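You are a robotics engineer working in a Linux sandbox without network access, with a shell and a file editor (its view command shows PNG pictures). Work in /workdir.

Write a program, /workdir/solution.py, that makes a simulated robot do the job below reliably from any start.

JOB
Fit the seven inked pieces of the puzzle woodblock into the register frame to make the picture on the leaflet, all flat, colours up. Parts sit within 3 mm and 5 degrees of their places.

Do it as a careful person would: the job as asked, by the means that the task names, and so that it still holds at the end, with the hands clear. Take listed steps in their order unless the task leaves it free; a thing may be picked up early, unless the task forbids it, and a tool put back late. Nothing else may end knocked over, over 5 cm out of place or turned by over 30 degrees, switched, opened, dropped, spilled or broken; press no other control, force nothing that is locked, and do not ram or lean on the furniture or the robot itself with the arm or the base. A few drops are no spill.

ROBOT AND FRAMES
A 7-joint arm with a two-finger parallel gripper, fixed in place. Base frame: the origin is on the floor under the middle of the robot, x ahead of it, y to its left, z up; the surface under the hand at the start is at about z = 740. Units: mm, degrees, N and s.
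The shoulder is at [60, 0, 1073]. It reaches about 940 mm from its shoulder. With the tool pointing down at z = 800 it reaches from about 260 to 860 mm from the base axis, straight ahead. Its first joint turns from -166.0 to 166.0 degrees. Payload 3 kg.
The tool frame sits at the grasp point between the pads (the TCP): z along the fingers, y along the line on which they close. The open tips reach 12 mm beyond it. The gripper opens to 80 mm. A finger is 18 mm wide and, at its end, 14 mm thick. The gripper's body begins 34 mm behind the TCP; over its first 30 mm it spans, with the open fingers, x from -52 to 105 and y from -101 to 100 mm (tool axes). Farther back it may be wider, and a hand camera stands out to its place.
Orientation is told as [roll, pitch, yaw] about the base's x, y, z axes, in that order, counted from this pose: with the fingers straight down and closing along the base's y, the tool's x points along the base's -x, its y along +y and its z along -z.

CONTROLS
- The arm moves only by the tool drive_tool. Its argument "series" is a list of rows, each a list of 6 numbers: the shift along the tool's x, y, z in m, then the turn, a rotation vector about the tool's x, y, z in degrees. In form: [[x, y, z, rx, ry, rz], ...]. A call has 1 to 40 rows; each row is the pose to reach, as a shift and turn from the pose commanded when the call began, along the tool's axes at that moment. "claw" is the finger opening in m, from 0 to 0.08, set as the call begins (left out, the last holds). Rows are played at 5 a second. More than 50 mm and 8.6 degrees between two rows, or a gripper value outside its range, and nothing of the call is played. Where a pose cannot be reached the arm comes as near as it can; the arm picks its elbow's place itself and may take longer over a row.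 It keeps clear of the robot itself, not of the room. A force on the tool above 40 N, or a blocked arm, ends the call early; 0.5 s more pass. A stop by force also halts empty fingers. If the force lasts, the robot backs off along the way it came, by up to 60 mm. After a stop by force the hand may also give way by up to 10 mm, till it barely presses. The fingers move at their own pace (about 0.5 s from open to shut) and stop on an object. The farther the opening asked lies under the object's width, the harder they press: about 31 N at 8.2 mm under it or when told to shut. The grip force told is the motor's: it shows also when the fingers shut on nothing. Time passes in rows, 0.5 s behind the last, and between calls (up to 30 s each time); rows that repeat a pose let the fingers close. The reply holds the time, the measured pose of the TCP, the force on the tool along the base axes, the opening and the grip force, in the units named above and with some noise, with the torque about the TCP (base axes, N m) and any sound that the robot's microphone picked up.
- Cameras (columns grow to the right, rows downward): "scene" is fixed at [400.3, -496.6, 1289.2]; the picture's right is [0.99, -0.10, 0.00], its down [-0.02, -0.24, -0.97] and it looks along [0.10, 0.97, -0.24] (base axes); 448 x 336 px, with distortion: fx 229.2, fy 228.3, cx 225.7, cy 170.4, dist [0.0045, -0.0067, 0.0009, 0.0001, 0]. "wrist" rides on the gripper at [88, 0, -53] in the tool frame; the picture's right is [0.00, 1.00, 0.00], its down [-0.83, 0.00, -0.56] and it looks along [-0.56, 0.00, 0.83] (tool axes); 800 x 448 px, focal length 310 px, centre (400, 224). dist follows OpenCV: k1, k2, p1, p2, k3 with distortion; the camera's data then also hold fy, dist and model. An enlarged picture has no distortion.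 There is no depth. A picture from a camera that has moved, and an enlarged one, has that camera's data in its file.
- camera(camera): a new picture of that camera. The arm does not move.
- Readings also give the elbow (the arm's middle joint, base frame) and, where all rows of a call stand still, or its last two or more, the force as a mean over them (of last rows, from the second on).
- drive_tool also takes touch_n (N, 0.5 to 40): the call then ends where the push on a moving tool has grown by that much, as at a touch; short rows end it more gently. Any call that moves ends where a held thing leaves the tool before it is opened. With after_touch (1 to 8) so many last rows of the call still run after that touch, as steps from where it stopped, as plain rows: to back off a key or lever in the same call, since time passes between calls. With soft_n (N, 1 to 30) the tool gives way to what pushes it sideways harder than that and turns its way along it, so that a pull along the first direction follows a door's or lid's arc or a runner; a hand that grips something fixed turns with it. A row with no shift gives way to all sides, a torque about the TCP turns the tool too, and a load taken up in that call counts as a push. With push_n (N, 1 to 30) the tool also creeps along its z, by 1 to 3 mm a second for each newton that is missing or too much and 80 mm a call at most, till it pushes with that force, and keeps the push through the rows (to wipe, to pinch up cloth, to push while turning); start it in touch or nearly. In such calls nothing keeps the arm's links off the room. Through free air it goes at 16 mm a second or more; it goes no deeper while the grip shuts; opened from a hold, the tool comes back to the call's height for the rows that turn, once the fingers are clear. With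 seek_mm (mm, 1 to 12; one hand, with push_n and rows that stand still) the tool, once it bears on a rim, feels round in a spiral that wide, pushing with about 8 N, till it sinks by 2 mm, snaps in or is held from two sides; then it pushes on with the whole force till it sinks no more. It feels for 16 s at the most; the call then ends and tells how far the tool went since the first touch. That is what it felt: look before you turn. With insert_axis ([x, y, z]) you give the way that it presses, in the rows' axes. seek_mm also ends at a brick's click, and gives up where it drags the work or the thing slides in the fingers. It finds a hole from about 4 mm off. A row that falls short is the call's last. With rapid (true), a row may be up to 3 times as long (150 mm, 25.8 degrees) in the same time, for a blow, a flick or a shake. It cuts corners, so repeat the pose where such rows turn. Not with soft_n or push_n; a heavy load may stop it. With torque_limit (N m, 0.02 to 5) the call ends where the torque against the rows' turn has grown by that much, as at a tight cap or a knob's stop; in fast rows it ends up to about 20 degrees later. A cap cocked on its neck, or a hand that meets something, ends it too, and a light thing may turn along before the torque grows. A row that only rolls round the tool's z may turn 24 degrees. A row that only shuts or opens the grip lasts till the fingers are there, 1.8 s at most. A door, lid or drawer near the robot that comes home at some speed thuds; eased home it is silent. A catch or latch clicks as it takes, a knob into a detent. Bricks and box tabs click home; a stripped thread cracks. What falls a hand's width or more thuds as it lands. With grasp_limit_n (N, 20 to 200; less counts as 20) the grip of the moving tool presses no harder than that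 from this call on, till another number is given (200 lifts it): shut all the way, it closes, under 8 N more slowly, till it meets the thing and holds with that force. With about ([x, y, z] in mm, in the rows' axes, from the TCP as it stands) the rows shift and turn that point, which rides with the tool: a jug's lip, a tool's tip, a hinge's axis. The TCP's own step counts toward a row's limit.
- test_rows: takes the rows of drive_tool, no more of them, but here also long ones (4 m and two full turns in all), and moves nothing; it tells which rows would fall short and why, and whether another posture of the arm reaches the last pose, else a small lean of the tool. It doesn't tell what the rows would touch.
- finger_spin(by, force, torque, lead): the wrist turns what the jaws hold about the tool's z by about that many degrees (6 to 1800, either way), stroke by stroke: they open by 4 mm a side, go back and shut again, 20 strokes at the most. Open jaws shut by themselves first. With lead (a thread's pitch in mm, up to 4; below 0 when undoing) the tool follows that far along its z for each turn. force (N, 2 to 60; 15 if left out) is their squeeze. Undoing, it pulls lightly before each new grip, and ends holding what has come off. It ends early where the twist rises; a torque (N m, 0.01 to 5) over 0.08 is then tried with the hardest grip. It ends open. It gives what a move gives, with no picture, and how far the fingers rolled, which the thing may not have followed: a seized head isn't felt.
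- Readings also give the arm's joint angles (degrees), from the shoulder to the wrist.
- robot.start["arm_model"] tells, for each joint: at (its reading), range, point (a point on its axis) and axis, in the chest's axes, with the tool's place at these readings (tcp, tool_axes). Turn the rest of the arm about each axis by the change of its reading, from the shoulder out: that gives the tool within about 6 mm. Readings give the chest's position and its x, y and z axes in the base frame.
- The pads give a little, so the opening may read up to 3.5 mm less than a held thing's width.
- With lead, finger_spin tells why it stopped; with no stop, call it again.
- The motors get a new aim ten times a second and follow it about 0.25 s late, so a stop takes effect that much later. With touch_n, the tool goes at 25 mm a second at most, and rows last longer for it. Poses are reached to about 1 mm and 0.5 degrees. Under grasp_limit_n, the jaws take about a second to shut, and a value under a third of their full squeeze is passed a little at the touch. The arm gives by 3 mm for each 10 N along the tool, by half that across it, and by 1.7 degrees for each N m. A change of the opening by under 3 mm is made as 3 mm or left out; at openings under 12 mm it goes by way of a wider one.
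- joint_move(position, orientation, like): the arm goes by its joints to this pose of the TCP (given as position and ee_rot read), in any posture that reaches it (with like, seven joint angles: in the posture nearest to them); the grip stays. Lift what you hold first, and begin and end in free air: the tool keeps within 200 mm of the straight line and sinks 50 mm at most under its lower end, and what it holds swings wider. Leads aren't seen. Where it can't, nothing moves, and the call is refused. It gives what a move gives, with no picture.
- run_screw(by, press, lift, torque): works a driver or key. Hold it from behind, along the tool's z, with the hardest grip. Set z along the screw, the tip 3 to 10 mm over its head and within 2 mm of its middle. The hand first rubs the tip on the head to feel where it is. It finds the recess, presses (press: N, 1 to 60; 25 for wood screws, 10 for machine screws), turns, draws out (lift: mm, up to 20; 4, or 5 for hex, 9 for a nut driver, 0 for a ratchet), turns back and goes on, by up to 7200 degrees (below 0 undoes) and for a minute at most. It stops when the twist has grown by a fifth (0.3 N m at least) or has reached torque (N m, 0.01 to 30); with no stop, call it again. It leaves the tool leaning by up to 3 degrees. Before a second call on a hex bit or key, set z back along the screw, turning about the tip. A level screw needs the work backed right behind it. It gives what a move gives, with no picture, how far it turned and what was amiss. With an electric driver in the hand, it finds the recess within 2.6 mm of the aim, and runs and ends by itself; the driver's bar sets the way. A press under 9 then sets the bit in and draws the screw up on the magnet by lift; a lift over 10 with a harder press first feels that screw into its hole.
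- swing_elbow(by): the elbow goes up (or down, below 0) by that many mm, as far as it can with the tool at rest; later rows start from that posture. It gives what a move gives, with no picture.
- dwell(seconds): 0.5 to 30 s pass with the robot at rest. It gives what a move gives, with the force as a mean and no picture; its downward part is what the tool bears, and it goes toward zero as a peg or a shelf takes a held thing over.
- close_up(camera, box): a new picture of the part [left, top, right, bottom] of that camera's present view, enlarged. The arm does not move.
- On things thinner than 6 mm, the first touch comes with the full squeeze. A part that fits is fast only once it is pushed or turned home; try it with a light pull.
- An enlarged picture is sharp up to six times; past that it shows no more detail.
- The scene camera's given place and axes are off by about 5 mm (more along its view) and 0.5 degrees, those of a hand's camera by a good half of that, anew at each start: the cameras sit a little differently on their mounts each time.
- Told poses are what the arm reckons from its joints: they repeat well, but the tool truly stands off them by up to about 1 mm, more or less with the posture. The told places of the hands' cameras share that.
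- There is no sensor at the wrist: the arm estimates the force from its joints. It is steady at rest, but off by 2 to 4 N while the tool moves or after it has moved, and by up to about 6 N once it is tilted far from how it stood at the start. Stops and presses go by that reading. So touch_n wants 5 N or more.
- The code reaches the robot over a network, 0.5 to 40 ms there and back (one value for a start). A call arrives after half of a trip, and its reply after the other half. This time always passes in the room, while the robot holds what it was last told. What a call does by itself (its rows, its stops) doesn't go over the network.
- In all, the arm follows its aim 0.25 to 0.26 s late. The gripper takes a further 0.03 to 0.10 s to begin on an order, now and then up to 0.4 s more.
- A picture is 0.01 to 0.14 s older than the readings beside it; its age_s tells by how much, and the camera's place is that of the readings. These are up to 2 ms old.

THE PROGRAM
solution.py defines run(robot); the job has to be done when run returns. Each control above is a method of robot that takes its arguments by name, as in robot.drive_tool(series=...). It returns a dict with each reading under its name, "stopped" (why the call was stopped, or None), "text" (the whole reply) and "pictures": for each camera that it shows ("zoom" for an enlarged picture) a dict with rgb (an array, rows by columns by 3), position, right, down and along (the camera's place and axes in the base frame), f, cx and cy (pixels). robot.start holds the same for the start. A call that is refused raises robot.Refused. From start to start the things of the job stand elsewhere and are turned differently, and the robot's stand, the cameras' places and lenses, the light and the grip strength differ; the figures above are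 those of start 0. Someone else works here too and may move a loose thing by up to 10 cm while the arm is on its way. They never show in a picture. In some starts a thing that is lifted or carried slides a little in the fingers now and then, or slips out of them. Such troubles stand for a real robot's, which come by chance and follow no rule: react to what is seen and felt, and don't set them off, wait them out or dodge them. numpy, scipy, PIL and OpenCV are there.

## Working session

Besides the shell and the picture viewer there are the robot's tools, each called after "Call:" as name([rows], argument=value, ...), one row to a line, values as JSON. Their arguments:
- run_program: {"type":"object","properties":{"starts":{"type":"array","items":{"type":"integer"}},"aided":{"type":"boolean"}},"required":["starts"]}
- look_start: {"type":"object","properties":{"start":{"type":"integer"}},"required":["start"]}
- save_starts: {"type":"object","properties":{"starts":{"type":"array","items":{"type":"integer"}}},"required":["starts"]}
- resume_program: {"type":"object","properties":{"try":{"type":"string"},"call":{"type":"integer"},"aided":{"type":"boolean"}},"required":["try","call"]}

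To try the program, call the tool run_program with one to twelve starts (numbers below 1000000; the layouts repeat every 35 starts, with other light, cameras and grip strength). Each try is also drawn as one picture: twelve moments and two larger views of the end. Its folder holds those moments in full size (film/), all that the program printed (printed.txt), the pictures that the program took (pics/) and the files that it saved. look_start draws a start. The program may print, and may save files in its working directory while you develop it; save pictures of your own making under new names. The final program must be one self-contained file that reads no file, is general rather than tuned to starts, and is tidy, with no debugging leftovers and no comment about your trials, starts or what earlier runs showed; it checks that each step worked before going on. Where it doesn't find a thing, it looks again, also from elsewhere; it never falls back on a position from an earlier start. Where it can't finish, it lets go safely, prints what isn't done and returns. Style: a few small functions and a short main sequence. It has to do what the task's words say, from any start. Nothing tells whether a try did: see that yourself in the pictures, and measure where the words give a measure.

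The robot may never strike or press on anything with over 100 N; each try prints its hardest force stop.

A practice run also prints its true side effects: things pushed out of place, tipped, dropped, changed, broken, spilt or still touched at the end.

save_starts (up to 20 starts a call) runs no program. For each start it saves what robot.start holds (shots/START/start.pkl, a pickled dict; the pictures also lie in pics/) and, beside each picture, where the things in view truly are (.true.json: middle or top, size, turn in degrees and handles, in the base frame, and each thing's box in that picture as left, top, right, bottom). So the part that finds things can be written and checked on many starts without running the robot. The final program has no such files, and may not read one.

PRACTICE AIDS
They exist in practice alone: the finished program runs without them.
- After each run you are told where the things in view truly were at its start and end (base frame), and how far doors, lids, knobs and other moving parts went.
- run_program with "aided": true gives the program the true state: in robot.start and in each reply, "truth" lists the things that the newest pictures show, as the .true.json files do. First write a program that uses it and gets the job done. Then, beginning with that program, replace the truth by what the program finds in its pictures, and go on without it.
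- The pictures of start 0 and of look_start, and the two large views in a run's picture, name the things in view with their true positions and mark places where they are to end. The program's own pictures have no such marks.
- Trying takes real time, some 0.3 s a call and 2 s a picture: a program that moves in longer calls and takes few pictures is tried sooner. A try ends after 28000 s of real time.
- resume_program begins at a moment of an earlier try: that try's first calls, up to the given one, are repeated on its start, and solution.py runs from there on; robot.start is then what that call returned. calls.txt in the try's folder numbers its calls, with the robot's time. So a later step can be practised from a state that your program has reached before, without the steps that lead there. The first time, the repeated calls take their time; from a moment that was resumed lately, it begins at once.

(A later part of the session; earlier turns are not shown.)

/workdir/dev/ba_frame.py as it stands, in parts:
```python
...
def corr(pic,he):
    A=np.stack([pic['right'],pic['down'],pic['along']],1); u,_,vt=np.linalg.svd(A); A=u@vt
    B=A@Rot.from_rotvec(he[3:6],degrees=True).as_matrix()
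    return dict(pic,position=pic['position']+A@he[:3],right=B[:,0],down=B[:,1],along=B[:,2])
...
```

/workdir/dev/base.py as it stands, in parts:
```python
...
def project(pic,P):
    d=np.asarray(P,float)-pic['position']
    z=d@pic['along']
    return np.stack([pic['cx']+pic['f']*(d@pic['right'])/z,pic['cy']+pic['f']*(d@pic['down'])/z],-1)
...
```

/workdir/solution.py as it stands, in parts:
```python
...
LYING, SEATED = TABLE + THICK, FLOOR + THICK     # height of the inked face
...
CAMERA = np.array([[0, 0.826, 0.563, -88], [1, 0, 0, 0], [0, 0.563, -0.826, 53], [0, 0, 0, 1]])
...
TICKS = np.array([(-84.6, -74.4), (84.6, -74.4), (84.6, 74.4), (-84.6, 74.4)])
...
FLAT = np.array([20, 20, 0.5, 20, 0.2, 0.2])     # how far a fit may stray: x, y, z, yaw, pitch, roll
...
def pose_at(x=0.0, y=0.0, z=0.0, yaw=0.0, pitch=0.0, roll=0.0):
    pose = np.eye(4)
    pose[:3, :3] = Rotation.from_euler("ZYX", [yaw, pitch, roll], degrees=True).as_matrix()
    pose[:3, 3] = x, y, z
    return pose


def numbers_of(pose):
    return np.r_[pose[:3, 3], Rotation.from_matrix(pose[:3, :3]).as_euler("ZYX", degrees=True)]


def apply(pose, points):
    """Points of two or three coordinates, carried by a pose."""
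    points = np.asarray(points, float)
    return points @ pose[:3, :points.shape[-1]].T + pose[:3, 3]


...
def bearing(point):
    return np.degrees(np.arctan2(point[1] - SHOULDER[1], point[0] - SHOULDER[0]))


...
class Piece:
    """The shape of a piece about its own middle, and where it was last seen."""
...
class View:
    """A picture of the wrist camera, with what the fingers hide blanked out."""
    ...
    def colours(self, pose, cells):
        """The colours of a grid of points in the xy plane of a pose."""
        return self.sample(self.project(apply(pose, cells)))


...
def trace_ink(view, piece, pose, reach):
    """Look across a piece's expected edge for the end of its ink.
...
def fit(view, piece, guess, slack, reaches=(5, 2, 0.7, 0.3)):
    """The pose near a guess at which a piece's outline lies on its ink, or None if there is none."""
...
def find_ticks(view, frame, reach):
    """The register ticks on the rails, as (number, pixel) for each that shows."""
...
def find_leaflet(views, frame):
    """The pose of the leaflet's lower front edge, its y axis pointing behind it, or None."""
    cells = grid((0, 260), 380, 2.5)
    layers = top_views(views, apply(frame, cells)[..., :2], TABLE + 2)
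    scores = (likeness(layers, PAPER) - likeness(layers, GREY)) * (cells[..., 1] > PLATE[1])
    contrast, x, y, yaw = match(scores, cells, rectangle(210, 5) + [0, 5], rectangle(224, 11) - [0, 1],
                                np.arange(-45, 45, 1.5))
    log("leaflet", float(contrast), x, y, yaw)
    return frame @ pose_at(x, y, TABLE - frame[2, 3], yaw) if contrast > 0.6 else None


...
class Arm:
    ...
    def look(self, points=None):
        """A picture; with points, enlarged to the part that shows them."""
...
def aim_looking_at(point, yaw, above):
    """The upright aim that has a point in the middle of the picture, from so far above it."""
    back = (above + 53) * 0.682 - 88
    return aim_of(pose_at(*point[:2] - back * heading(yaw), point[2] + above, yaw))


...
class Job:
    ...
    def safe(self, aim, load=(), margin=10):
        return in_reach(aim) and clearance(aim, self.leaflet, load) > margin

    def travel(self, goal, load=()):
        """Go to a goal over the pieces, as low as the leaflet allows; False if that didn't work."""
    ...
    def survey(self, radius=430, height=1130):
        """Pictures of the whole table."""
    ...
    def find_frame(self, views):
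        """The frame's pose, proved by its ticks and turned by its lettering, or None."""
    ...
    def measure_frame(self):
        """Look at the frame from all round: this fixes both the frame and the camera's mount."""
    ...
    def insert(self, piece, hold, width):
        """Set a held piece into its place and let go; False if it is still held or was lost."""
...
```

View /tmp/m.png

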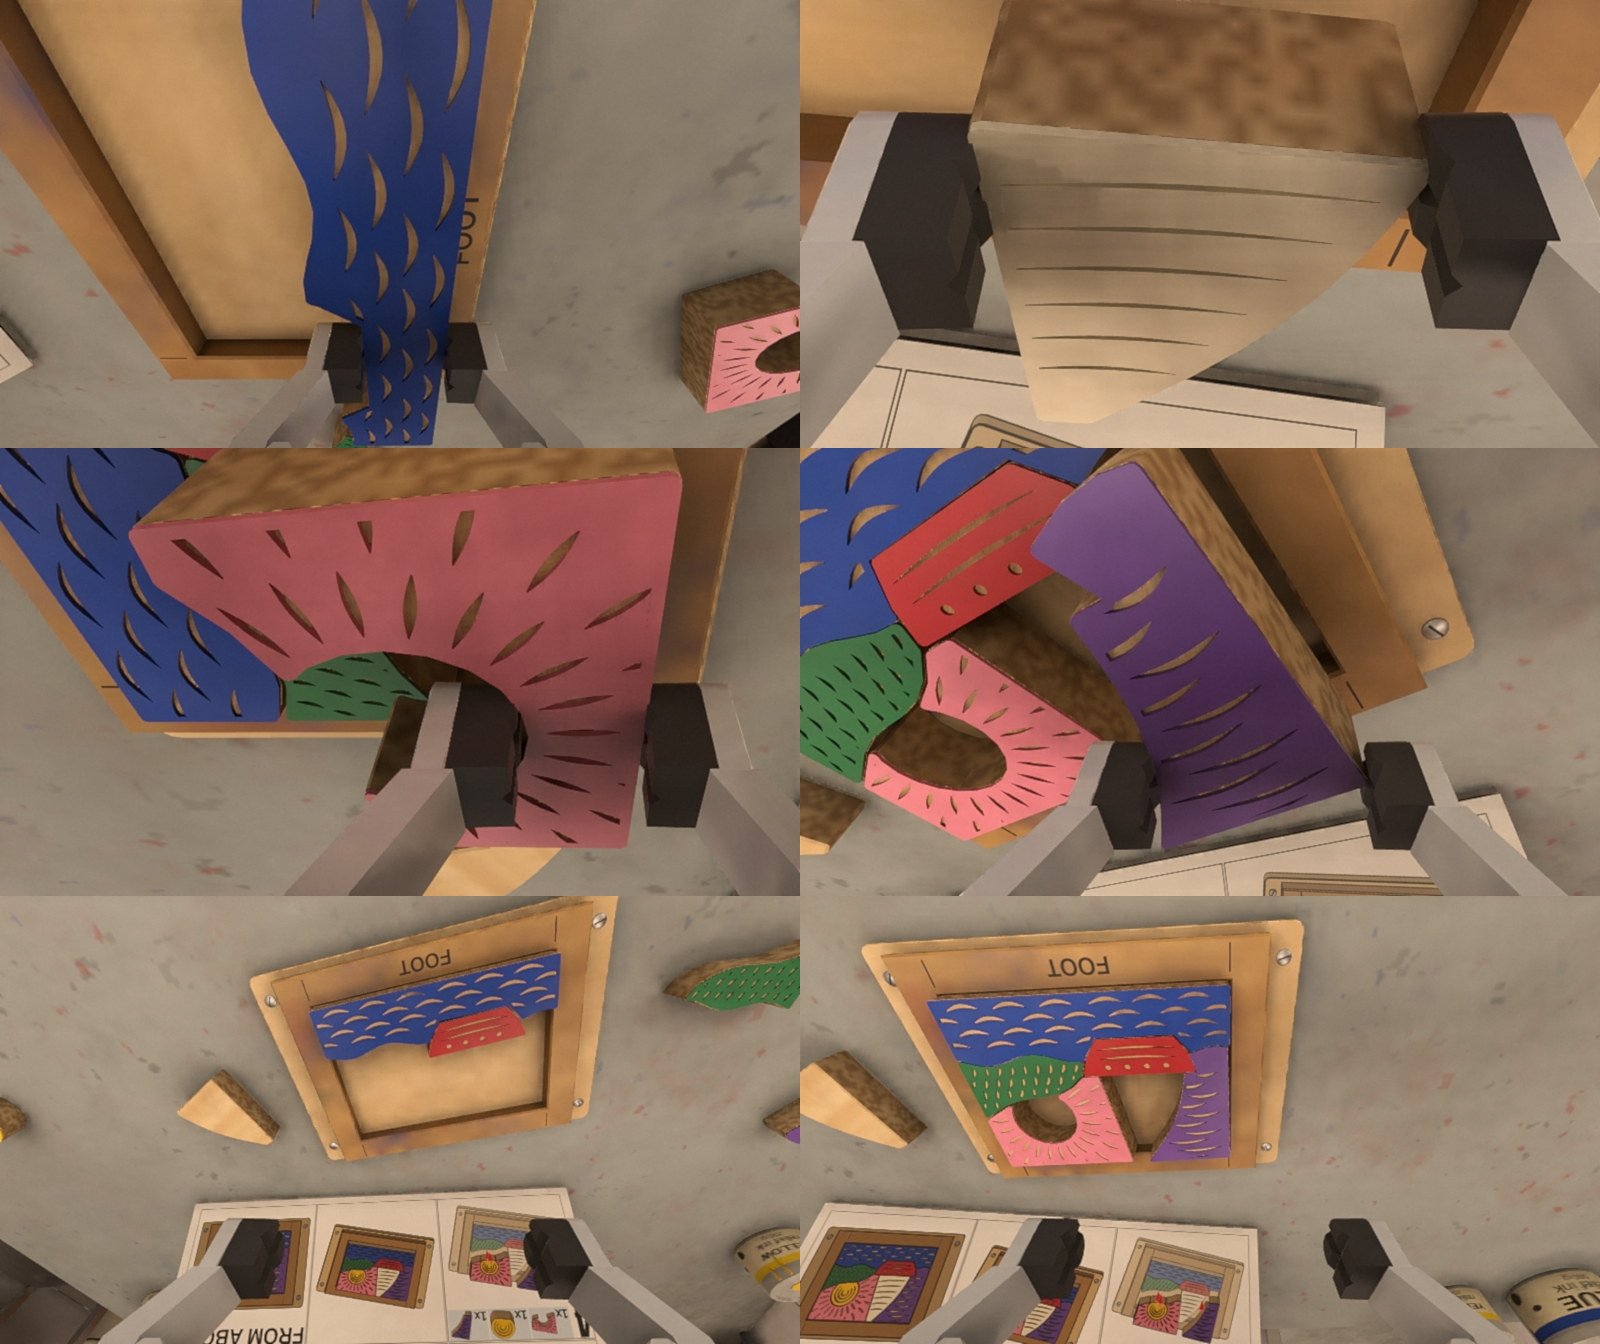

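```bash
cd /workdir && python3 - <<'E'
import json,glob
for s in range(35):
    out={}
    for f in glob.glob(f'shots/{s}/pics/*.true.json'):
        d=json.load(open(f))
        L=d if isinstance(d,list) else d.get('things',d)
        for t in L:
            out[t['name']]=t.get('size')
    print(s,{k.split()[0]:v for k,v in sorted(out.items()) if k.split()[0] in('sea','sky','sun')})
print(json.dumps(d)[:1500])
E
ls runs; ls dev
```

```text
0 {'sea': [165.0, 39.0, 23.0], 'sky': [93.0, 71.0, 23.0], 'sun': [41.0, 37.0, 23.0]}
1 {'sea': [165.0, 39.0, 23.0], 'sky': [93.0, 71.0, 23.0], 'sun': [41.0, 37.0, 23.0]}
2 {'sea': [165.0, 39.0, 23.0], 'sky': [93.0, 71.0, 23.0], 'sun': [41.0, 37.0, 23.0]}
3 {'sea': [165.0, 39.0, 23.0], 'sky': [93.0, 71.0, 23.0], 'sun': [41.0, 37.0, 23.0]}
4 {'sea': [165.0, 39.0, 23.0], 'sky': [93.0, 71.0, 23.0], 'sun': [41.0, 37.0, 23.0]}
5 {'sea': [165.0, 39.0, 23.0], 'sky': [93.0, 71.0, 23.0], 'sun': [41.0, 37.0, 23.0]}
6 {'sea': [165.0, 39.0, 23.0], 'sky': [93.0, 71.0, 23.0], 'sun': [41.0, 37.0, 23.0]}
7 {'sea': [165.0, 39.0, 23.0], 'sky': [93.0, 71.0, 23.0], 'sun': [41.0, 37.0, 23.0]}
8 {'sea': [165.0, 39.0, 23.0], 'sky': [93.0, 71.0, 23.0], 'sun': [41.0, 37.0, 23.0]}
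9 {'sea': [165.0, 39.0, 23.0], 'sky': [93.0, 71.0, 23.0], 'sun': [41.0, 37.0, 23.0]}
10 {'sea': [165.0, 39.0, 23.0], 'sky': [93.0, 71.0, 23.0], 'sun': [41.0, 37.0, 23.0]}
11 {'sea': [165.0, 39.0, 23.0], 'sky': [93.0, 71.0, 23.0], 'sun': [41.0, 37.0, 23.0]}
12 {'sea': [165.0, 39.0, 23.0], 'sky': [93.0, 71.0, 23.0], 'sun': [41.0, 37.0, 23.0]}
13 {'sea': [165.0, 39.0, 23.0], 'sky': [93.0, 71.0, 23.0], 'sun': [41.0, 37.0, 23.0]}
14 {'sea': [165.0, 39.0, 23.0], 'sun': [41.0, 37.0, 23.0]}
15 {'sea': [165.0, 39.0, 23.0], 'sky': [93.0, 71.0, 23.0], 'sun': [41.0, 37.0, 23.0]}
16 {'sea': [165.0, 39.0, 23.0], 'sky': [93.0, 71.0, 23.0], 'sun': [41.0, 37.0, 23.0]}
17 {'sea': [165.0, 39.0, 23.0], 'sky': [93.0, 71.0, 23.0], 'sun': [41.0, 37.0, 23.0]}
18 {'sea': [165.0, 39.0, 23.0], 'sky': [93.0, 71.0, 23.0], 'sun': [41.0, 37.0, 23.0]}
19 {'sea': [165.0, 39.0, 23.0], 'sky': [93.0, 71.0, 23.0], 'sun': [41.0, 37.0, 23.0]}
20 {'sea': [165.0, 39.0, 23.0], 'sky': [93.0, 71.0, 23.0], 'sun': [41.0, 37.0, 23.0]}
21 {'sea': [165.0, 39.0, 23.0], 'sky': [93.0, 71.0, 23.0], 'sun': [41.0, 37.0, 23.0]}
22 {'sea': [165.0, 39.0, 23.0], 'sky': [93.0, 71.0, 23.0], 'sun': [41.0, 37.0, 23.0]}
23 {'sea': [165.0, 39.0, 23.0], 'sun': [41.0, 37.0, 23.0]}
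24 {'sea': [165.0, 39.0, 23.0], 'sky': [93.0, 71.0, 23.0], 'sun': [41.0, 37.0, 23.0]}
25 {'sea': [165.0, 39.0, 23.0], 'sky': [93.0, 71.0, 23.0], 'sun': [41.0, 37.0, 23.0]}
26 {'sea': [165.0, 39.0, 23.0], 'sky': [93.0, 71.0, 23.0], 'sun': [41.0, 37.0, 23.0]}
27 {'sea': [165.0, 39.0, 23.0], 'sky': [93.0, 71.0, 23.0], 'sun': [41.0, 37.0, 23.0]}
28 {'sea': [165.0, 39.0, 23.0], 'sky': [93.0, 71.0, 23.0], 'sun': [41.0, 37.0, 23.0]}
29 {'sea': [165.0, 39.0, 23.0], 'sky': [93.0, 71.0, 23.0], 'sun': [41.0, 37.0, 23.0]}
30 {'sea': [165.0, 39.0, 23.0], 'sky': [93.0, 71.0, 23.0], 'sun': [41.0, 37.0, 23.0]}
31 {'sea': [165.0, 39.0, 23.0], 'sky': [93.0, 71.0, 23.0], 'sun': [41.0, 37.0, 23.0]}
32 {'sea': [165.0, 39.0, 23.0], 'sky': [93.0, 71.0, 23.0], 'sun': [41.0, 37.0, 23.0]}
33 {'sea': [165.0, 39.0, 23.0], 'sky': [93.0, 71.0, 23.0], 'sun': [41.0, 37.0, 23.0]}
34 {'sea': [165.0, 39.0, 23.0], 'sky': [93.0, 71.0, 23.0], 'sun': [41.0, 37.0, 23.0]}
{"time_s": 0.0, "things": [{"name": "sea piece", "centre": [328.0, -532.0, 752.0], "size": [165.0, 39.0, 23.0], "yaw": -161.0, "tilt": 0, "foot_top_z": [740.0, 763.0], "box": [290, 136, 321, 144]}, {"name": "hull piece", "centre": [577.0, -146.0, 752.0], "size": [70.0, 23.0, 23.0], "yaw": 36.0, "tilt": 0, "foot_top_z": [740.0, 763.0], "box": [236, 164, 251, 171]}, {"name": "sail piece", "centre": [417.0, -666.0, 752.0], "size": [53.0, 71.0, 23.0], "yaw": -132.0, "tilt": 0, "foot_top_z": [740.0, 763.0], "box": [289, 123, 300, 132]}, {"name": "headland piece", "centre": [486.0, 17.0, 752.0], "size": [76.0, 43.0, 23.0], "yaw": 17.0, "tilt": 0, "foot_top_z": [740.0, 763.0], "box": [241, 191, 262, 202]}, {"name": "sun piece", "centre": [324.0, -381.0, 752.0], "size": [41.0, 37.0, 23.0], "yaw": 84.0, "tilt": 0, "foot_top_z": [740.0, 763.0], "box": [300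, 149, 308, 158]}, {"name": "sky piece", "centre": [600.0, -443.0, 752.0], "size": [93.0, 71.0, 23.0], "yaw": 174.0, "tilt": 0, "foot_top_z": [740.0, 763.0], "box": [247, 131, 265, 140]}, {"name": "cloud piece", "centre": [707.0, -227.0, 752.0], "size": [60.0, 87.0, 23.0], "yaw": -51.0, "tilt": 0, "foot_top_z": [740.0, 763.0], "box": [215, 148, 233, 158]}]}
002_start1
004_start25
005_start25
006_start25
007_start25
008_start31
009_start0
009_start1
009_start10
009_start13
009_start16
009_start2
009_start24
009_start28
009_start5
009_start6
009_start9
010_start25
assem.pkl
assem.py
ba2.py
ba_frame.py
base.py
he25.pkl
m0.png
m1.png
m2.png
meas_frame.py
mont.py
mosaic.py
outl.pkl
outl.py
poly.pkl
polyfit.py
reach.py
stats.py
survey_prog.py
test_survey.py
v.png
v2.png
```

```bash
cd /workdir && cat runs/010_start25/pics/039_wrist.json; echo; cat runs/010_start25/pics/043_zoom.json; echo; python3 - <<'E'
import json,glob
for s in range(35):
    d=json.load(open(glob.glob(f'shots/{s}/pics/*wrist.json')[0]))
    print(s,d.get('f'),d.get('cx'),d.get('cy'),d.get('dist'),end=' | ')
E
echo; cat dev/ba_frame.py; cat dev/base.py | head -60
```

```text
{"position": [354.6, -315.3, 944.0], "right": [0.7285, 0.685, -0.0015], "down": [0.5682, -0.603, 0.5599], "along": [0.3826, -0.4088, -0.8286], "f": 310.5, "cx": 400.0, "cy": 224.0, "age_s": 0.066}
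{"position": [354.1, -431.7, 868.3], "right": [-0.3148, 0.9492, -0.001], "down": [0.7873, 0.2617, 0.5583], "along": [0.5302, 0.1749, -0.8296], "f": 382.2, "cx": 393.8, "cy": 221.5, "age_s": 0.094}
0 310.5 400.0 224.0 None | 1 310.5 400.0 224.0 None | 2 310.5 400.0 224.0 None | 3 310.5 400.0 224.0 None | 4 310.5 400.0 224.0 None | 5 310.5 400.0 224.0 None | 6 310.5 400.0 224.0 None | 7 310.5 400.0 224.0 None | 8 310.5 400.0 224.0 None | 9 310.5 400.0 224.0 None | 10 310.5 400.0 224.0 None | 11 310.5 400.0 224.0 None | 12 310.5 400.0 224.0 None | 13 310.5 400.0 224.0 None | 14 310.5 400.0 224.0 None | 15 310.5 400.0 224.0 None | 16 310.5 400.0 224.0 None | 17 310.5 400.0 224.0 None | 18 310.5 400.0 224.0 None | 19 310.5 400.0 224.0 None | 20 310.5 400.0 224.0 None | 21 310.5 400.0 224.0 None | 22 310.5 400.0 224.0 None | 23 310.5 400.0 224.0 None | 24 310.5 400.0 224.0 None | 25 310.5 400.0 224.0 None | 26 310.5 400.0 224.0 None | 27 310.5 400.0 224.0 None | 28 310.5 400.0 224.0 None | 29 310.5 400.0 224.0 None | 30 310.5 400.0 224.0 None | 31 310.5 400.0 224.0 None | 32 310.5 400.0 224.0 None | 33 310.5 400.0 224.0 None | 34 310.5 400.0 224.0 None | 
exec(open('/workdir/dev/base.py').read())
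from scipy.optimize import least_squares
from scipy import ndimage as ndi
def L(n,run='006_start25'):
    d=pickle.load(open(f'/workdir/runs/{run}/{n}.pkl','rb')); p=d['pictures']; return p.get('zoom',p.get('wrist'))
def corr(pic,he):
    A=np.stack([pic['right'],pic['down'],pic['along']],1); u,_,vt=np.linalg.svd(A); A=u@vt
    B=A@Rot.from_rotvec(he[3:6],degrees=True).as_matrix()
    return dict(pic,position=pic['position']+A@he[:3],right=B[:,0],down=B[:,1],along=B[:,2])
def rect(pic,fr,z,xs,ys):
    c,s=np.cos(np.radians(fr[2])),np.sin(np.radians(fr[2]))
    X,Y=np.meshgrid(xs,ys); P=np.stack([fr[0]+c*X-s*Y,fr[1]+s*X+c*Y,np.full_like(X,z)],-1)
    uv=(project(pic,P)-.5).astype(np.float32)
    return cv2.remap(pic['rgb'].astype(np.float32),uv[...,0],uv[...,1],cv2.INTER_CUBIC,borderValue=(np.nan,)*3),P
if __name__=='__main__':
    pics=[L(f'frame{i}') for i in range(11)]
    fr=[611,-77,-89]
    obs=[]
    for i,p in enumerate(pics):
        for k,(x,y) in enumerate([(-86,-76),(86,-76),(86,76),(-86,76)]):
            im,P=rect(p,fr,761,np.arange(x-7,x+7,.1),np.arange(y-12,y+12,.1))
            g=im[...,0]
            if np.isnan(g).any(): continue
            bg=cv2.morphologyEx(g,cv2.MORPH_CLOSE,np.ones((1,31)))
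            d=1-g/bg; m=d>.5*d.max()
            lab,n=ndi.label(m); 
            j=np.argmax(ndi.sum(m,lab,range(1,n+1)))+1; mm=ndi.binary_dilation(lab==j,iterations=6)
            rows=np.where((lab==j).any(1))[0]
            w=d*mm; prof=w.sum(1); pm=np.median(prof[rows]); rr=np.where(prof>pm/2)[0]
            cy=(rr[0]+rr[-1])/2; cx=(w.sum(0)*np.arange(w.shape[1])).sum()/w.sum()
            ln=(rr[-1]-rr[0])*.1
            W=np.array([ndi.map_coordinates(P[...,a],[[cy],[cx]],order=1)[0] for a in range(3)])
            print(i,k,round(ln,1),round(pm*.1,2),np.round(W,1))
            if 12.5<ln<15.5: obs.append((i,k,project(p,W)))
    def res(x):
        he=x[:6]; pts=np.c_[x[6:14].reshape(4,2),np.full(4,x[14])]
        return np.concatenate([(project(corr(pics[i],he),pts[k])-uv)*235/pics[i]['f'] for i,k,uv in obs]+[he[:3]/100,he[3:]/10])
    x0=np.r_[np.zeros(6),np.array([(535,9),(535,-163),(687,-163),(687,9)]).ravel(),761]
    r=least_squares(res,x0,loss='soft_l1',f_scale=.3)
    print(np.round(r.x,2),np.std(r.fun)); 
    for (i,k,_),e in zip(obs,r.fun.reshape(-1,2)): print(i,k,np.round(e,2),end='; ')
    q=r.x[6:14].reshape(4,2); print([np.linalg.norm(q[i]-q[(i+1)%4]) for i in range(4)])
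    pickle.dump((r.x,obs),open('/workdir/dev/he25.pkl','wb'))
import numpy as np, cv2, pickle
from scipy.spatial.transform import Rotation as Rot
DOWN=np.diag([-1.,1.,-1.])
def rot_of(e): return Rot.from_euler('xyz',e,degrees=True).as_matrix()@DOWN
class Arm:
    def __init__(s,robot):
        s.r=robot; s.last=robot.start
    @property
    def p(s): return np.array(s.last['position'],float)
    @property
    def R(s): return rot_of(s.last['ee_rot'])
    def go(s,p,R,step=40,turn=8,**k):
        p=np.array(p,float)
        d=s.R.T@(p-s.p); w=Rot.from_matrix(s.R.T@R).as_rotvec(degrees=True)
        n=max(1,int(np.ceil(max(np.linalg.norm(d)/step,np.linalg.norm(w)/turn))))
        rows=[[*(d*i/n/1000),*(w*i/n)] for i in range(1,n+1)]
        rows=[[float(x) for x in r] for r in rows]
        s.last=s.r.drive_tool(series=rows+[rows[-1]]*2,**k)
        if np.linalg.norm(s.p-p)>8: print('SHORT',p,s.last['text'][:600])
        return s.last
    def keep(s,name,rep):
        rep=dict(rep); rep['arm']={k:v for k,v in s.last.items() if k!='pictures'}
        pickle.dump(rep,open(name+'.pkl','wb'))
def pose(yaw,pitch=0):
    return Rot.from_euler('ZY',[yaw,pitch],degrees=True).as_matrix()@DOWN
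CAM=np.array([88.,0,-53]); ALONG=np.array([-.5632,0,.8263])
def view(target,dist,yaw,pitch):
    R=pose(yaw,pitch)
    return np.array(target,float)-R@(CAM+ALONG*dist),R
def project(pic,P):
    d=np.asarray(P,float)-pic['position']
    z=d@pic['along']
    return np.stack([pic['cx']+pic['f']*(d@pic['right'])/z,pic['cy']+pic['f']*(d@pic['down'])/z],-1)
def backproject(pic,uv,z):
    uv=np.asarray(uv,float)
    d=pic['along']+((uv[...,:1]-pic['cx'])*pic['right']+(uv[...,1:]-pic['cy'])*pic['down'])/pic['f']
    return pic['position']+d*((z-pic['position'][2])/d[...,2:])
def box(z): return [400-400/z,224-224/z,400+400/z,224+224/z]
```

```bash
cd /workdir && cat > dev/ba3.py <<'E'
exec(open('/workdir/dev/ba_frame.py').read().split("if __name__")[0])
pics=[L(f'frame{i}') for i in range(11)]
x,obs=pickle.load(open('/workdir/dev/he25.pkl','rb'))
print(np.round(x,2))
for p in pics: print(np.round(p['position']),np.round(p['along'],2),p['f'])
def run(freef,freez):
    def res(x):
        he=x[:6]; pts=np.c_[x[6:14].reshape(4,2),np.full(4,x[14])]
        out=[]
        for i,k,uv in obs:
            p=corr(pics[i],he); q=dict(p,f=p['f']*(1+x[15]))
            out.append((project(q,pts[k])-uv)*235/p['f'])
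        return np.concatenate(out+[he[:3]/100,he[3:]/10,[x[15]*(0 if freef else 1e4),(x[14]-761)*(0 if freez else 100)]])
    r=least_squares(res,np.r_[x,0],loss='soft_l1',f_scale=.3)
    q=r.x[6:14].reshape(4,2)
    print(freef,freez,np.round(r.x[[0,1,2,3,4,5,14,15]],3),np.std(r.fun).round(3),np.round([np.linalg.norm(q[i]-q[(i+1)%4]) for i in range(4)],2))
for a in (0,1):
    for b in (0,1): run(a,b)
E
python3 dev/ba3.py
```

```text
[-1.2100e+00 -2.0600e+00 -2.0500e+00  2.2000e-01 -0.0000e+00 -1.0000e-01
  5.3331e+02  4.6300e+00  5.3798e+02 -1.6464e+02  6.8682e+02 -1.6042e+02
  6.8206e+02  8.6000e+00  7.6134e+02]
[596. -77. 990.] [ 0.07 -0.   -1.  ] 496.9
[480. -77. 952.] [ 0.56 -0.   -0.83] 496.9
[610. -42. 988.] [ 0.   -0.16 -0.99] 496.9
[611.  53. 950.] [-0.   -0.57 -0.82] 496.9
[544. -10. 971.] [ 0.29 -0.29 -0.91] 496.9
[ 544. -143.  971.] [ 0.29  0.28 -0.91] 496.9
[ 611. -112.  988.] [ 0.    0.16 -0.99] 496.9
[ 612. -208.  951.] [-0.01  0.56 -0.83] 496.9
[677. -10. 971.] [-0.29 -0.29 -0.91] 496.9
[703. -69. 971.] [-0.41 -0.04 -0.91] 496.9
[626. -77. 991.] [-0.08 -0.   -1.  ] 496.9
0 0 [-1.213e+00 -2.193e+00  6.289e+00  2.090e-01  1.100e-02 -1.270e-01
  7.610e+02 -0.000e+00] 0.157 [163.47 143.74 163.24 143.64]
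0 1 [-1.20500e+00 -2.06300e+00 -2.05000e+00  2.23000e-01 -2.00000e-03
 -9.90000e-02  7.61344e+02 -0.00000e+00] 0.154 [169.33 148.9  169.09 148.79]
1 0 [-1.213e+00 -2.192e+00  6.308e+00  2.090e-01  1.100e-02 -1.270e-01
  7.610e+02 -0.000e+00] 0.157 [163.46 143.73 163.23 143.63]
1 1 [-1.21200e+00 -1.89700e+00 -2.13100e+00  2.59000e-01 -2.00000e-03
 -9.30000e-02  7.61475e+02 -3.00000e-03] 0.153 [169.84 149.36 169.6  149.25]
```

```bash
cd /workdir && cp solution.py main.py && cat > dev/mk.sh <<'E'
#!/bin/sh
# builds solution.py from main.py, with an optional experiment appended
cd /workdir
if [ -n "$1" ]; then cat main.py dev/$1.py > solution.py; else cp main.py solution.py; fi
E
chmod +x dev/mk.sh
cat > dev/exp_scale.py <<'E'


def run(robot):
    import pickle
    job = Job(robot)
    views = job.survey()
    job.frame = job.find_frame(views)
    job.leaflet = find_leaflet(views, job.frame)
    job.measure_frame()
    arm = job.arm
    out = []
    c = job.frame[:3, 3]
    for above in (70, 125, 220, 330):
        for turn in (0, -80, 90, 170):
            aim = aim_looking_at(c, bearing(c) + turn, above)
            if job.safe(aim) and job.travel(aim):
                view = arm.look(apply(job.frame, TICKS * 1.15))
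                out.append((view.told, view.focal, view.centre, view.hand, view.rgb.astype(np.float16), find_ticks(view, job.frame, 6)))
    pickle.dump((job.frame, arm.mount, out), open("scale.pkl", "wb"))
E
sed -i 's/if contrast > 0.6 else None/if contrast > 0.45 else None/' main.py; dev/mk.sh exp_scale
```

```text
(no output)
```

Call:
run_program(starts=[25,0,9])

```text
start 25: the program ran to its end; ended at 121 s after 61 calls; force stops 0; side effects: none; picture: runs/011_start25/film.png
truly, at the start (base frame, mm): sea piece middle [443.0, -402.0, 752.0], turned -162.0 degrees; hull piece middle [435.0, -211.0, 752.0], turned 40.0 degrees; sail piece middle [624.0, -302.0, 752.0], turned -91.0 degrees; headland piece middle [588.0, 134.0, 752.0], turned 78.0 degrees; sun piece middle [591.0, -490.0, 752.0], turned 3.0 degrees; sky piece middle [354.0, -1.0, 752.0], turned -63.0 degrees; cloud piece middle [730.0, 270.0, 752.0], turned 42.0 degrees; leaflet middle [860.0, -179.0, 873.0], turned -97.0 degrees
truly, at the end (base frame, mm): sea piece middle [443.0, -402.0, 752.0], turned -162.0 degrees; hull piece middle [435.0, -211.0, 752.0], turned 40.0 degrees; sail piece middle [624.0, -302.0, 752.0], turned -91.0 degrees; headland piece middle [588.0, 134.0, 752.0], turned 78.0 degrees; sun piece middle [591.0, -490.0, 752.0], turned 3.0 degrees; sky piece middle [354.0, -1.0, 752.0], turned -63.0 degrees; cloud piece middle [730.0, 270.0, 752.0], turned 42.0 degrees; leaflet middle [860.0, -179.0, 873.0], turned -97.0 degrees
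frame 1.07 610.0 -76.0 90
   tick 0 0.87
   tick 1 0.86
   tick 2 0.88
   tick 3 0.88
calibrate [-1.21, -5.64, -0.07, 1.49, 0.02, 1.63, -4.3, 0.01, 0.02, 0.01] rms 0.04 0.06
lettering 0.0 0.16
leaflet 0.63 97.5 155.0 -9.0
   tick 0 0.94
   tick 1 0.92
   tick 2 0.87
   tick 3 0.88
   tick 0 0.93
   tick 1 0.83
   tick 2 0.9
   tick 3 0.93
   tick 0 0.84
   tick 1 0.95
   tick 2 0.94
   tick 3 0.83
   tick 0 0.76
   tick 1 0.78
   tick 2 0.92
   tick 3 0.88
calibrate [0.55, -5.53, -0.0, -0.03, -1.24, -2.61, -1.48, -0.01, -0.02, 0.13] rms 0.26 0.61
   tick 0 0.68
   tick 1 0.93
   tick 0 0.95
   tick 3 0.97
   tick 2 0.96
   tick 3 0.81
   tick 0 0.84
   tick 1 0.89
   tick 3 0.9
   tick 0 0.94
   tick 1 0.92
   tick 2 0.87
   tick 3 0.88
   tick 0 0.95
   tick 1 0.76
   tick 2 0.83
   tick 3 0.93
   tick 0 0.83
   tick 1 0.94
   tick 2 0.94
   tick 3 0.81
   tick 0 0.85
   tick 1 0.89
   tick 2 0.93
   tick 3 0.9
   tick 0 0.93
   tick 1 0.93
   tick 2 0.9
   tick 3 0.91
   tick 0 0.94
   tick 1 0.83
   tick 2 0.8
   tick 3 0.92
   tick 0 0.84
   tick 1 0.92
   tick 2 0.9
   tick 3 0.83
   tick 0 0.86
   tick 1 0.89
   tick 2 0.93
   tick 3 0.89
   tick 0 0.91
   tick 1 0.9
   tick 2 0.88
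   tick 3 0.89
   tick 0 0.89
   tick 1 0.8
   tick 2 0.9
   tick 3 0.89
   tick 0 0.85
   tick 1 0.9
   tick 2 0.89
   tick 3 0.84
   tick 0 0.87
   tick 1 0.89
   tick 2 0.92
   tick 3 0.88

start 0: the program ran to its end; ended at 121 s after 59 calls; force stops 0; side effects: none; picture: runs/011_start0/film.png
truly, at the start (base frame, mm): sea piece middle [519.0, 252.0, 752.0], turned 51.0 degrees; hull piece middle [151.0, 408.0, 752.0], turned -141.0 degrees; sail piece middle [631.0, 380.0, 752.0], turned 50.0 degrees; headland piece middle [141.0, 625.0, 752.0], turned 144.0 degrees; sun piece middle [789.0, 328.0, 752.0], turned -119.0 degrees; sky piece middle [149.0, 786.0, 752.0], turned 144.0 degrees; cloud piece middle [277.0, 690.0, 752.0], turned 74.0 degrees
truly, at the end (base frame, mm): sea piece middle [519.0, 252.0, 752.0], turned 51.0 degrees; hull piece middle [151.0, 408.0, 752.0], turned -141.0 degrees; sail piece middle [631.0, 380.0, 752.0], turned 50.0 degrees; headland piece middle [141.0, 625.0, 752.0], turned 144.0 degrees; sun piece middle [789.0, 328.0, 752.0], turned -119.0 degrees; sky piece middle [149.0, 786.0, 752.0], turned 144.0 degrees; cloud piece middle [277.0, 690.0, 752.0], turned 74.0 degrees
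frame 1.16 470.0 488.0 141
   tick 0 0.92
   tick 1 0.91
   tick 2 0.93
   tick 3 0.93
calibrate [0.04, -5.87, -0.09, -0.49, -0.01, 2.22, -7.11, 0.02, 0.03, 0.01] rms 0.05 0.09
lettering 0.0 0.19
leaflet 0.81 -85.0 205.0 0.0
   tick 0 0.96
   tick 1 0.96
   tick 2 0.93
   tick 3 0.93
   tick 0 0.96
   tick 1 0.86
   tick 2 0.82
   tick 3 0.96
   tick 0 0.81
   tick 1 0.95
   tick 2 0.96
   tick 3 0.9
   tick 0 0.9
   tick 1 0.91
   tick 2 0.95
   tick 3 0.94
calibrate [-3.95, 0.98, -0.06, 0.09, 3.57, 4.9, -1.27, -0.07, 0.03, 0.03] rms 0.1 0.26
   tick 0 0.95
   tick 1 0.94
   tick 2 0.83
   tick 3 0.95
   tick 2 0.24
   tick 0 0.64
   tick 3 0.93
   tick 0 0.95
   tick 1 0.95
   tick 2 0.92
   tick 3 0.92
   tick 0 0.95
   tick 1 0.84
   tick 2 0.81
   tick 3 0.95
   tick 0 0.84
   tick 1 0.96
   tick 2 0.96
   tick 3 0.82
   tick 0 0.89
   tick 1 0.9
   tick 2 0.95
   tick 3 0.94
   tick 0 0.95
   tick 1 0.95
   tick 2 0.93
   tick 3 0.92
   tick 0 0.93
   tick 1 0.85
   tick 2 0.85
   tick 3 0.92
   tick 0 0.89
   tick 1 0.95
   tick 2 0.93
   tick 3 0.83
   tick 0 0.89
   tick 1 0.91
   tick 2 0.94
   tick 3 0.92
   tick 0 0.94
   tick 1 0.95
   tick 2 0.93
   tick 3 0.92
   tick 0 0.91
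   tick 1 0.86
   tick 2 0.86
   tick 3 0.9
   tick 0 0.93
   tick 1 0.9
   tick 2 0.92
   tick 3 0.89

start 9: the program ran to its end; ended at 121 s after 61 calls; force stops 0; side effects: none; picture: runs/011_start9/film.png
truly, at the start (base frame, mm): sea piece middle [414.0, -281.0, 752.0], turned -113.0 degrees; hull piece middle [539.0, 155.0, 752.0], turned -1.0 degrees; sail piece middle [792.0, -100.0, 752.0], turned -57.0 degrees; headland piece middle [474.0, 13.0, 752.0], turned 135.0 degrees; sun piece middle [763.0, -289.0, 752.0], turned 115.0 degrees; sky piece middle [620.0, 300.0, 752.0], turned -85.0 degrees
truly, at the end (base frame, mm): sea piece middle [414.0, -281.0, 752.0], turned -113.0 degrees; hull piece middle [539.0, 155.0, 752.0], turned -1.0 degrees; sail piece middle [792.0, -100.0, 752.0], turned -57.0 degrees; headland piece middle [474.0, 13.0, 752.0], turned 135.0 degrees; sun piece middle [763.0, -289.0, 752.0], turned 115.0 degrees; sky piece middle [620.0, 300.0, 752.0], turned -85.0 degrees; cloud piece middle [750.0, 113.0, 752.0], turned -95.0 degrees; leaflet middle [950.0, -182.0, 873.0], turned -90.0 degrees
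frame 1.18 622.0 -104.0 90
   tick 0 0.91
   tick 1 0.92
   tick 2 0.94
   tick 3 0.93
calibrate [-1.69, -5.73, -0.09, -0.28, 0.01, 2.18, -6.66, -0.05, -0.1, -0.2] rms 0.03 0.05
lettering 0.0 0.2
leaflet 0.75 80.0 225.0 0.0
   tick 0 0.93
   tick 1 0.94
   tick 2 0.92
   tick 3 0.93
   tick 0 0.93
   tick 1 0.79
   tick 2 0.95
   tick 3 0.94
   tick 0 0.86
   tick 1 0.95
   tick 2 0.95
   tick 3 0.8
   tick 0 0.88
   tick 1 0.92
   tick 2 0.94
   tick 3 0.93
calibrate [-1.82, -0.59, -0.05, 0.05, 1.75, 2.17, -1.84, -0.11, -0.1, -0.07] rms 0.12 0.36
   tick 1 0.91
   tick 2 0.94
   tick 3 0.83
   tick 0 0.88
   tick 1 0.92
   tick 3 0.92
   tick 0 0.94
   tick 1 0.92
   tick 2 0.92
   tick 3 0.93
   tick 0 0.92
   tick 1 0.78
   tick 2 0.8
   tick 3 0.94
   tick 0 0.86
   tick 1 0.93
   tick 2 0.95
   tick 3 0.82
   tick 0 0.88
   tick 1 0.92
   tick 2 0.93
   tick 3 0.91
   tick 0 0.93
   tick 1 0.93
   tick 2 0.92
   tick 3 0.93
   tick 0 0.91
   tick 1 0.94
   tick 2 0.87
   tick 3 0.97
   tick 0 0.87
   tick 1 0.93
   tick 2 0.94
   tick 3 0.85
   tick 0 0.9
   tick 1 0.93
   tick 2 0.95
   tick 3 0.92
   tick 0 0.93
   tick 1 0.93
   tick 2 0.92
   tick 3 0.91
   tick 0 0.95
   tick 1 0.94
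   tick 2 0.8
   tick 3 0.91
   tick 0 0.87
   tick 1 0.92
   tick 2 0.92
   tick 3 0.86
   tick 0 0.91
   tick 1 0.93
   tick 2 0.94
   tick 3 0.92
```

```bash
cd /workdir && cat > dev/ba4.py <<'E'
import sys,pickle; sys.path.insert(0,'/workdir')
from main import *
np.set_printoptions(suppress=True,linewidth=200)
for s in (25,0,9):
    frame,mount,out=pickle.load(open(f'/workdir/runs/011_start{s}/scale.pkl','rb'))
    for freef,freez in ((0,0),(0,1),(1,0),(1,1)):
        def res(x):
            m=pose_at(*x[4:10]); F=frame@pose_at(*x[:4]); T=TICKS*x[10:12]; r=[]
            for told,f,c,hand,rgb,ticks in out:
                per=f/np.linalg.norm(frame[:3,3]-told[:3,3])
                for n,px in ticks:
                    q=apply(np.linalg.inv(told@m),apply(F,T[n]))
                    r.append((c+f*(1+x[12])*q[:2]/q[2]-px)/per)
            return np.r_[np.ravel(r),x[12]*(0 if freef else 1e4),(x[2]+frame[2,3]-761)*(0 if freez else 100)]
        r=least_squares(res,np.r_[np.zeros(10),1,1,0],loss='soft_l1',f_scale=.3)
        print(s,freef,freez,np.round(r.x[:10],2),np.round(r.x[10:],4),np.round(TICKS[2]*r.x[10:12],2),np.std(r.fun).round(3))
E
python3 dev/ba4.py
```

```text
25 0 0 [ 0.06 -0.2   0.07  0.05 -1.04 -2.47  2.46 -0.07 -0.04  0.16] [0.9816 0.9816 0.    ] [83.05 73.03] 0.846
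25 0 1 [  0.07  -0.25 -18.42   0.07  -1.11 -12.86  17.78  -0.09  -0.03   0.16] [0.9815 0.9815 0.    ] [83.04 73.02] 0.848
25 1 0 [ 0.06 -0.2   0.07  0.04 -1.05 -2.46  2.57 -0.06 -0.04  0.16] [0.9787 0.9786 0.0028] [82.8  72.81] 0.843
25 1 1 [  0.07  -0.25 -17.15   0.06  -1.11 -12.14  16.82  -0.08  -0.03   0.16] [0.9791 0.979  0.0024] [82.83 72.84] 0.845
0 0 0 [ 0.24  0.11  0.15  0.01  3.33  4.86  3.02 -0.08  0.04  0.04] [ 0.9796  0.9803 -0.    ] [82.88 72.93] 0.186
0 0 1 [ 0.22  0.11 12.   -0.01  3.36 11.54 -6.83 -0.07  0.04  0.04] [ 0.9798  0.9805 -0.    ] [82.89 72.95] 0.185
0 1 0 [ 0.24  0.11  0.15  0.01  3.33  4.86  3.   -0.08  0.04  0.04] [ 0.9801  0.9807 -0.0004] [82.91 72.97] 0.186
0 1 1 [ 0.22  0.11 11.99 -0.01  3.36 11.53 -6.84 -0.07  0.04  0.04] [ 0.9802  0.9809 -0.0004] [82.93 72.98] 0.185
9 0 0 [-0.03 -0.1   0.14  0.02  1.86  2.31  2.16 -0.13 -0.12 -0.04] [ 0.9812  0.9819 -0.    ] [83.01 73.05] 0.284
9 0 1 [-0.03 -0.09  9.08  0.01  1.86  7.33 -5.27 -0.13 -0.12 -0.04] [0.9813 0.982  0.    ] [83.02 73.06] 0.286
9 1 0 [-0.03 -0.1   0.14  0.02  1.86  2.31  2.16 -0.13 -0.12 -0.04] [ 0.9813  0.982  -0.    ] [83.02 73.06] 0.284
9 1 1 [-0.03 -0.09  9.32  0.01  1.86  7.46 -5.46 -0.13 -0.12 -0.04] [0.981  0.9817 0.0003] [82.99 73.04] 0.286
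```

```bash
cd /workdir && cat > dev/tools.py <<'E'
import sys,json,pickle,glob; sys.path.insert(0,'/workdir')
import main
from main import *
from PIL import Image
np.set_printoptions(suppress=True,linewidth=200)
def load_pic(path):
    d=json.load(open(path.replace('.png','.json'))); d['rgb']=np.array(Image.open(path).convert('RGB')); return d
def view_of(path,mount,opening=80):
    p=load_pic(path)
    told=np.eye(4); told[:3]=np.column_stack([p[k] for k in ("right","down","along","position")])
    return View(p,told@np.linalg.inv(CAMERA),opening,mount)
E
cat > dev/rescale.py <<'E'
from tools import *
main.log=lambda *a:None
mount=pose_at(-1.05,-2.47,2.9,-.07,-.04,.16)
cases={'sea':[('039_wrist',(438.3,-400.8,-161.7)),('043_zoom',(438.3,-400.8,-161.7))],
'hull':[('087_wrist',(433.6,-210.8,40.3)),('090_zoom',(433.6,-210.8,40.3))],
'sail':[('156_wrist',(615.5,-304.2,-91)),('159_zoom',(615.5,-304.2,-91))],
'headland':[('305_wrist',(592.9,138.7,77.7)),('308_zoom',(592.9,138.7,77.7))],
'sky':[('335_wrist',(360.4,6.75,-62.7)),('338_zoom',(360.4,6.75,-62.7))],
'sun':[('408_wrist',(589.7,-490.7,2.9)),('412_wrist',(589.7,-490.7,2.9))],
'cloud':[('436_wrist',(717,268,41.5)),('440_zoom',(717,268,41.5))]}
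for n,cs in cases.items():
    for f,(x,y,yaw) in cs:
        v=view_of(f'/workdir/runs/010_start25/pics/{f}.png',mount); p=Piece(n); p.edge=p.edge*.978; p.face=p.face*.978
        pose=fit(v,p,pose_at(x,y,LYING,yaw),FLAT*[1,1,.01,1,.1,.1])
        if pose is None: print(n,f,None); continue
        px,ac,ins,found=trace_ink(v,p,pose,.4)
        def res(s):
            e=p.edge[found]*(1+s[3])+p.normals[found]*s[4]*0
            return ((v.project(apply(pose@pose_at(s[0],s[1],0,s[2]),e))-px[found])*ac[found]).sum(1)
        r=least_squares(res,np.zeros(5),loss='cauchy',f_scale=.3)
        print(n,f,round(.978*(1+r.x[3]),4),np.round(numbers_of(pose),2),np.median(abs(r.fun)).round(2))
E
cd dev && python3 rescale.py
cat > edges.py <<'E'
from tools import *
main.log=lambda *a:None
ims=[]
for s,m,dx in ((0,(3.33,4.86,3.02,-.08,.04,.04),(.24,.11,.15,.01)),):
    frame,mount,out=pickle.load(open(f'/workdir/runs/011_start{s}/scale.pkl','rb'))
    F=frame@pose_at(*dx)
    for i in (4,5,6,7):
        told,f,c,hand,rgb,ticks=out[i]
        v=View.__new__(View); v.told,v.focal,v.centre,v.mount,v.rgb=told,f,c,pose_at(*m),rgb.astype(np.float32)
        for ax in (0,1):
            for sg in (-1,1):
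                a=np.arange(55,125,.05); b=np.arange(-30,30,1.)
                A,B=np.meshgrid(a*sg,b); cells=np.stack([A,B] if ax==0 else [B,A],-1)
                g=np.nanmean(v.colours(F,cells)[...,0],0); d=np.abs(np.gradient(cv2.GaussianBlur(g[None].astype(np.float32),(0,0),2)[0]))
                from scipy.signal import find_peaks
                pk,_=find_peaks(np.nan_to_num(d),height=.5,distance=10)
                print(i,'xy'[ax],sg,[(round(a[k],2),round(float(d[k]),1)) for k in pk])
E
python3 edges.py 2>/dev/null
```

```text
sea 039_wrist 0.9752 [ 438.03 -400.49  763.3  -161.51   -0.      0.  ] 0.15
sea 043_zoom 0.97 [ 438.08 -400.84  763.3  -161.67   -0.      0.  ] 0.16
hull 087_wrist 0.9738 [ 433.25 -210.6   763.3    40.44    0.      0.  ] 0.07
hull 090_zoom 0.9717 [ 433.35 -211.24  763.3    40.16    0.     -0.  ] 0.14
sail 156_wrist 0.9826 [ 615.62 -304.27  763.3   -90.94   -0.      0.  ] 0.06
sail 159_zoom 0.9707 [ 615.78 -304.4   763.3   -90.97   -0.     -0.01] 0.16
headland 305_wrist 0.9896 [593.2  138.94 763.3   77.89  -0.    -0.  ] 0.2
headland 308_zoom 0.974 [593.55 138.63 763.3   77.64   0.01  -0.  ] 0.28
sky 335_wrist 0.98 [360.3    6.82 763.3  -62.62   0.     0.  ] 0.15
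sky 338_zoom 0.9752 [360.9    7.27 763.3  -62.57   0.01   0.  ] 0.21
sun 408_wrist 0.986 [ 590.09 -490.16  763.3     2.81   -0.     -0.  ] 0.13
sun 412_wrist 0.9887 [ 590.26 -490.27  763.3     2.74   -0.     -0.  ] 0.11
cloud 436_wrist 0.9868 [717.36 268.26 763.3   41.86  -0.    -0.  ] 0.19
cloud 440_zoom 0.9778 [717.44 268.83 763.3   41.87   0.    -0.  ] 0.18
4 x -1 [(np.float64(78.25), 3.0), (np.float64(82.65), 3.2), (np.float64(84.4), 1.8), (np.float64(103.55), 0.6), (np.float64(104.2), 1.2), (np.float64(116.75), 3.7)]
4 x 1 [(np.float64(75.3), 0.8), (np.float64(77.6), 2.9), (np.float64(82.45), 2.8), (np.float64(84.25), 0.9), (np.float64(104.05), 2.7), (np.float64(116.25), 4.9)]
4 y -1 [(np.float64(61.45), 0.7), (np.float64(62.3), 2.4), (np.float64(67.95), 2.9), (np.float64(69.3), 1.9), (np.float64(72.0), 0.8), (np.float64(73.3), 0.6), (np.float64(75.05), 0.5), (np.float64(76.45), 1.7), (np.float64(81.6), 0.6), (np.float64(83.1), 3.2), (np.float64(84.9), 1.2), (np.float64(88.95), 2.9), (np.float64(89.7), 6.9)]
4 y 1 [(np.float64(59.9), 1.9)]
5 x -1 [(np.float64(83.35), 1.2), (np.float64(84.4), 2.0), (np.float64(103.65), 0.5), (np.float64(104.95), 2.6), (np.float64(107.15), 0.5), (np.float64(107.85), 0.5), (np.float64(123.55), 4.9)]
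5 x 1 [(np.float64(70.85), 2.9), (np.float64(81.85), 1.9), (np.float64(103.7), 1.6), (np.float64(109.4), 2.0)]
5 y -1 [(np.float64(55.25), 0.5), (np.float64(58.55), 2.2), (np.float64(61.15), 2.0), (np.float64(62.65), 2.8), (np.float64(68.35), 2.5), (np.float64(69.75), 1.5), (np.float64(76.8), 1.2), (np.float64(81.85), 0.7), (np.float64(83.4), 2.7)]
5 y 1 [(np.float64(56.15), 3.0), (np.float64(60.45), 2.1), (np.float64(62.25), 0.5), (np.float64(81.5), 1.6)]
6 x -1 [(np.float64(69.85), 2.5), (np.float64(81.05), 2.2), (np.float64(83.55), 1.0), (np.float64(102.7), 1.3), (np.float64(108.2), 1.4)]
6 x 1 [(np.float64(80.55), 0.7), (np.float64(81.25), 0.8), (np.float64(84.5), 0.9), (np.float64(103.75), 2.3), (np.float64(105.05), 1.3), (np.float64(105.75), 1.7), (np.float64(106.35), 0.7)]
6 y -1 [(np.float64(57.55), 2.5), (np.float64(60.75), 2.4), (np.float64(62.4), 2.1), (np.float64(68.2), 2.0), (np.float64(69.55), 1.3), (np.float64(76.6), 1.1), (np.float64(82.3), 1.9)]
6 y 1 [(np.float64(56.9), 2.1), (np.float64(60.45), 1.7), (np.float64(62.1), 0.5), (np.float64(81.4), 1.6)]
7 x -1 [(np.float64(76.45), 2.4), (np.float64(82.4), 2.8), (np.float64(84.35), 1.4), (np.float64(103.95), 1.0), (np.float64(114.9), 2.6)]
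7 x 1 [(np.float64(75.6), 0.6), (np.float64(76.7), 0.6), (np.float64(79.3), 3.0), (np.float64(82.55), 2.7), (np.float64(84.15), 1.4), (np.float64(103.4), 1.3), (np.float64(104.1), 2.4), (np.float64(117.9), 4.4)]
7 y -1 [(np.float64(59.85), 1.9), (np.float64(62.25), 1.5), (np.float64(68.3), 1.5), (np.float64(69.75), 0.8), (np.float64(76.7), 0.9), (np.float64(81.55), 0.8)]
7 y 1 [(np.float64(61.5), 1.2), (np.float64(62.4), 1.5), (np.float64(81.65), 2.7), (np.float64(83.05), 2.7), (np.float64(84.75), 2.8), (np.float64(87.15), 0.6), (np.float64(89.55), 6.4), (np.float64(90.5), 1.8)]
```

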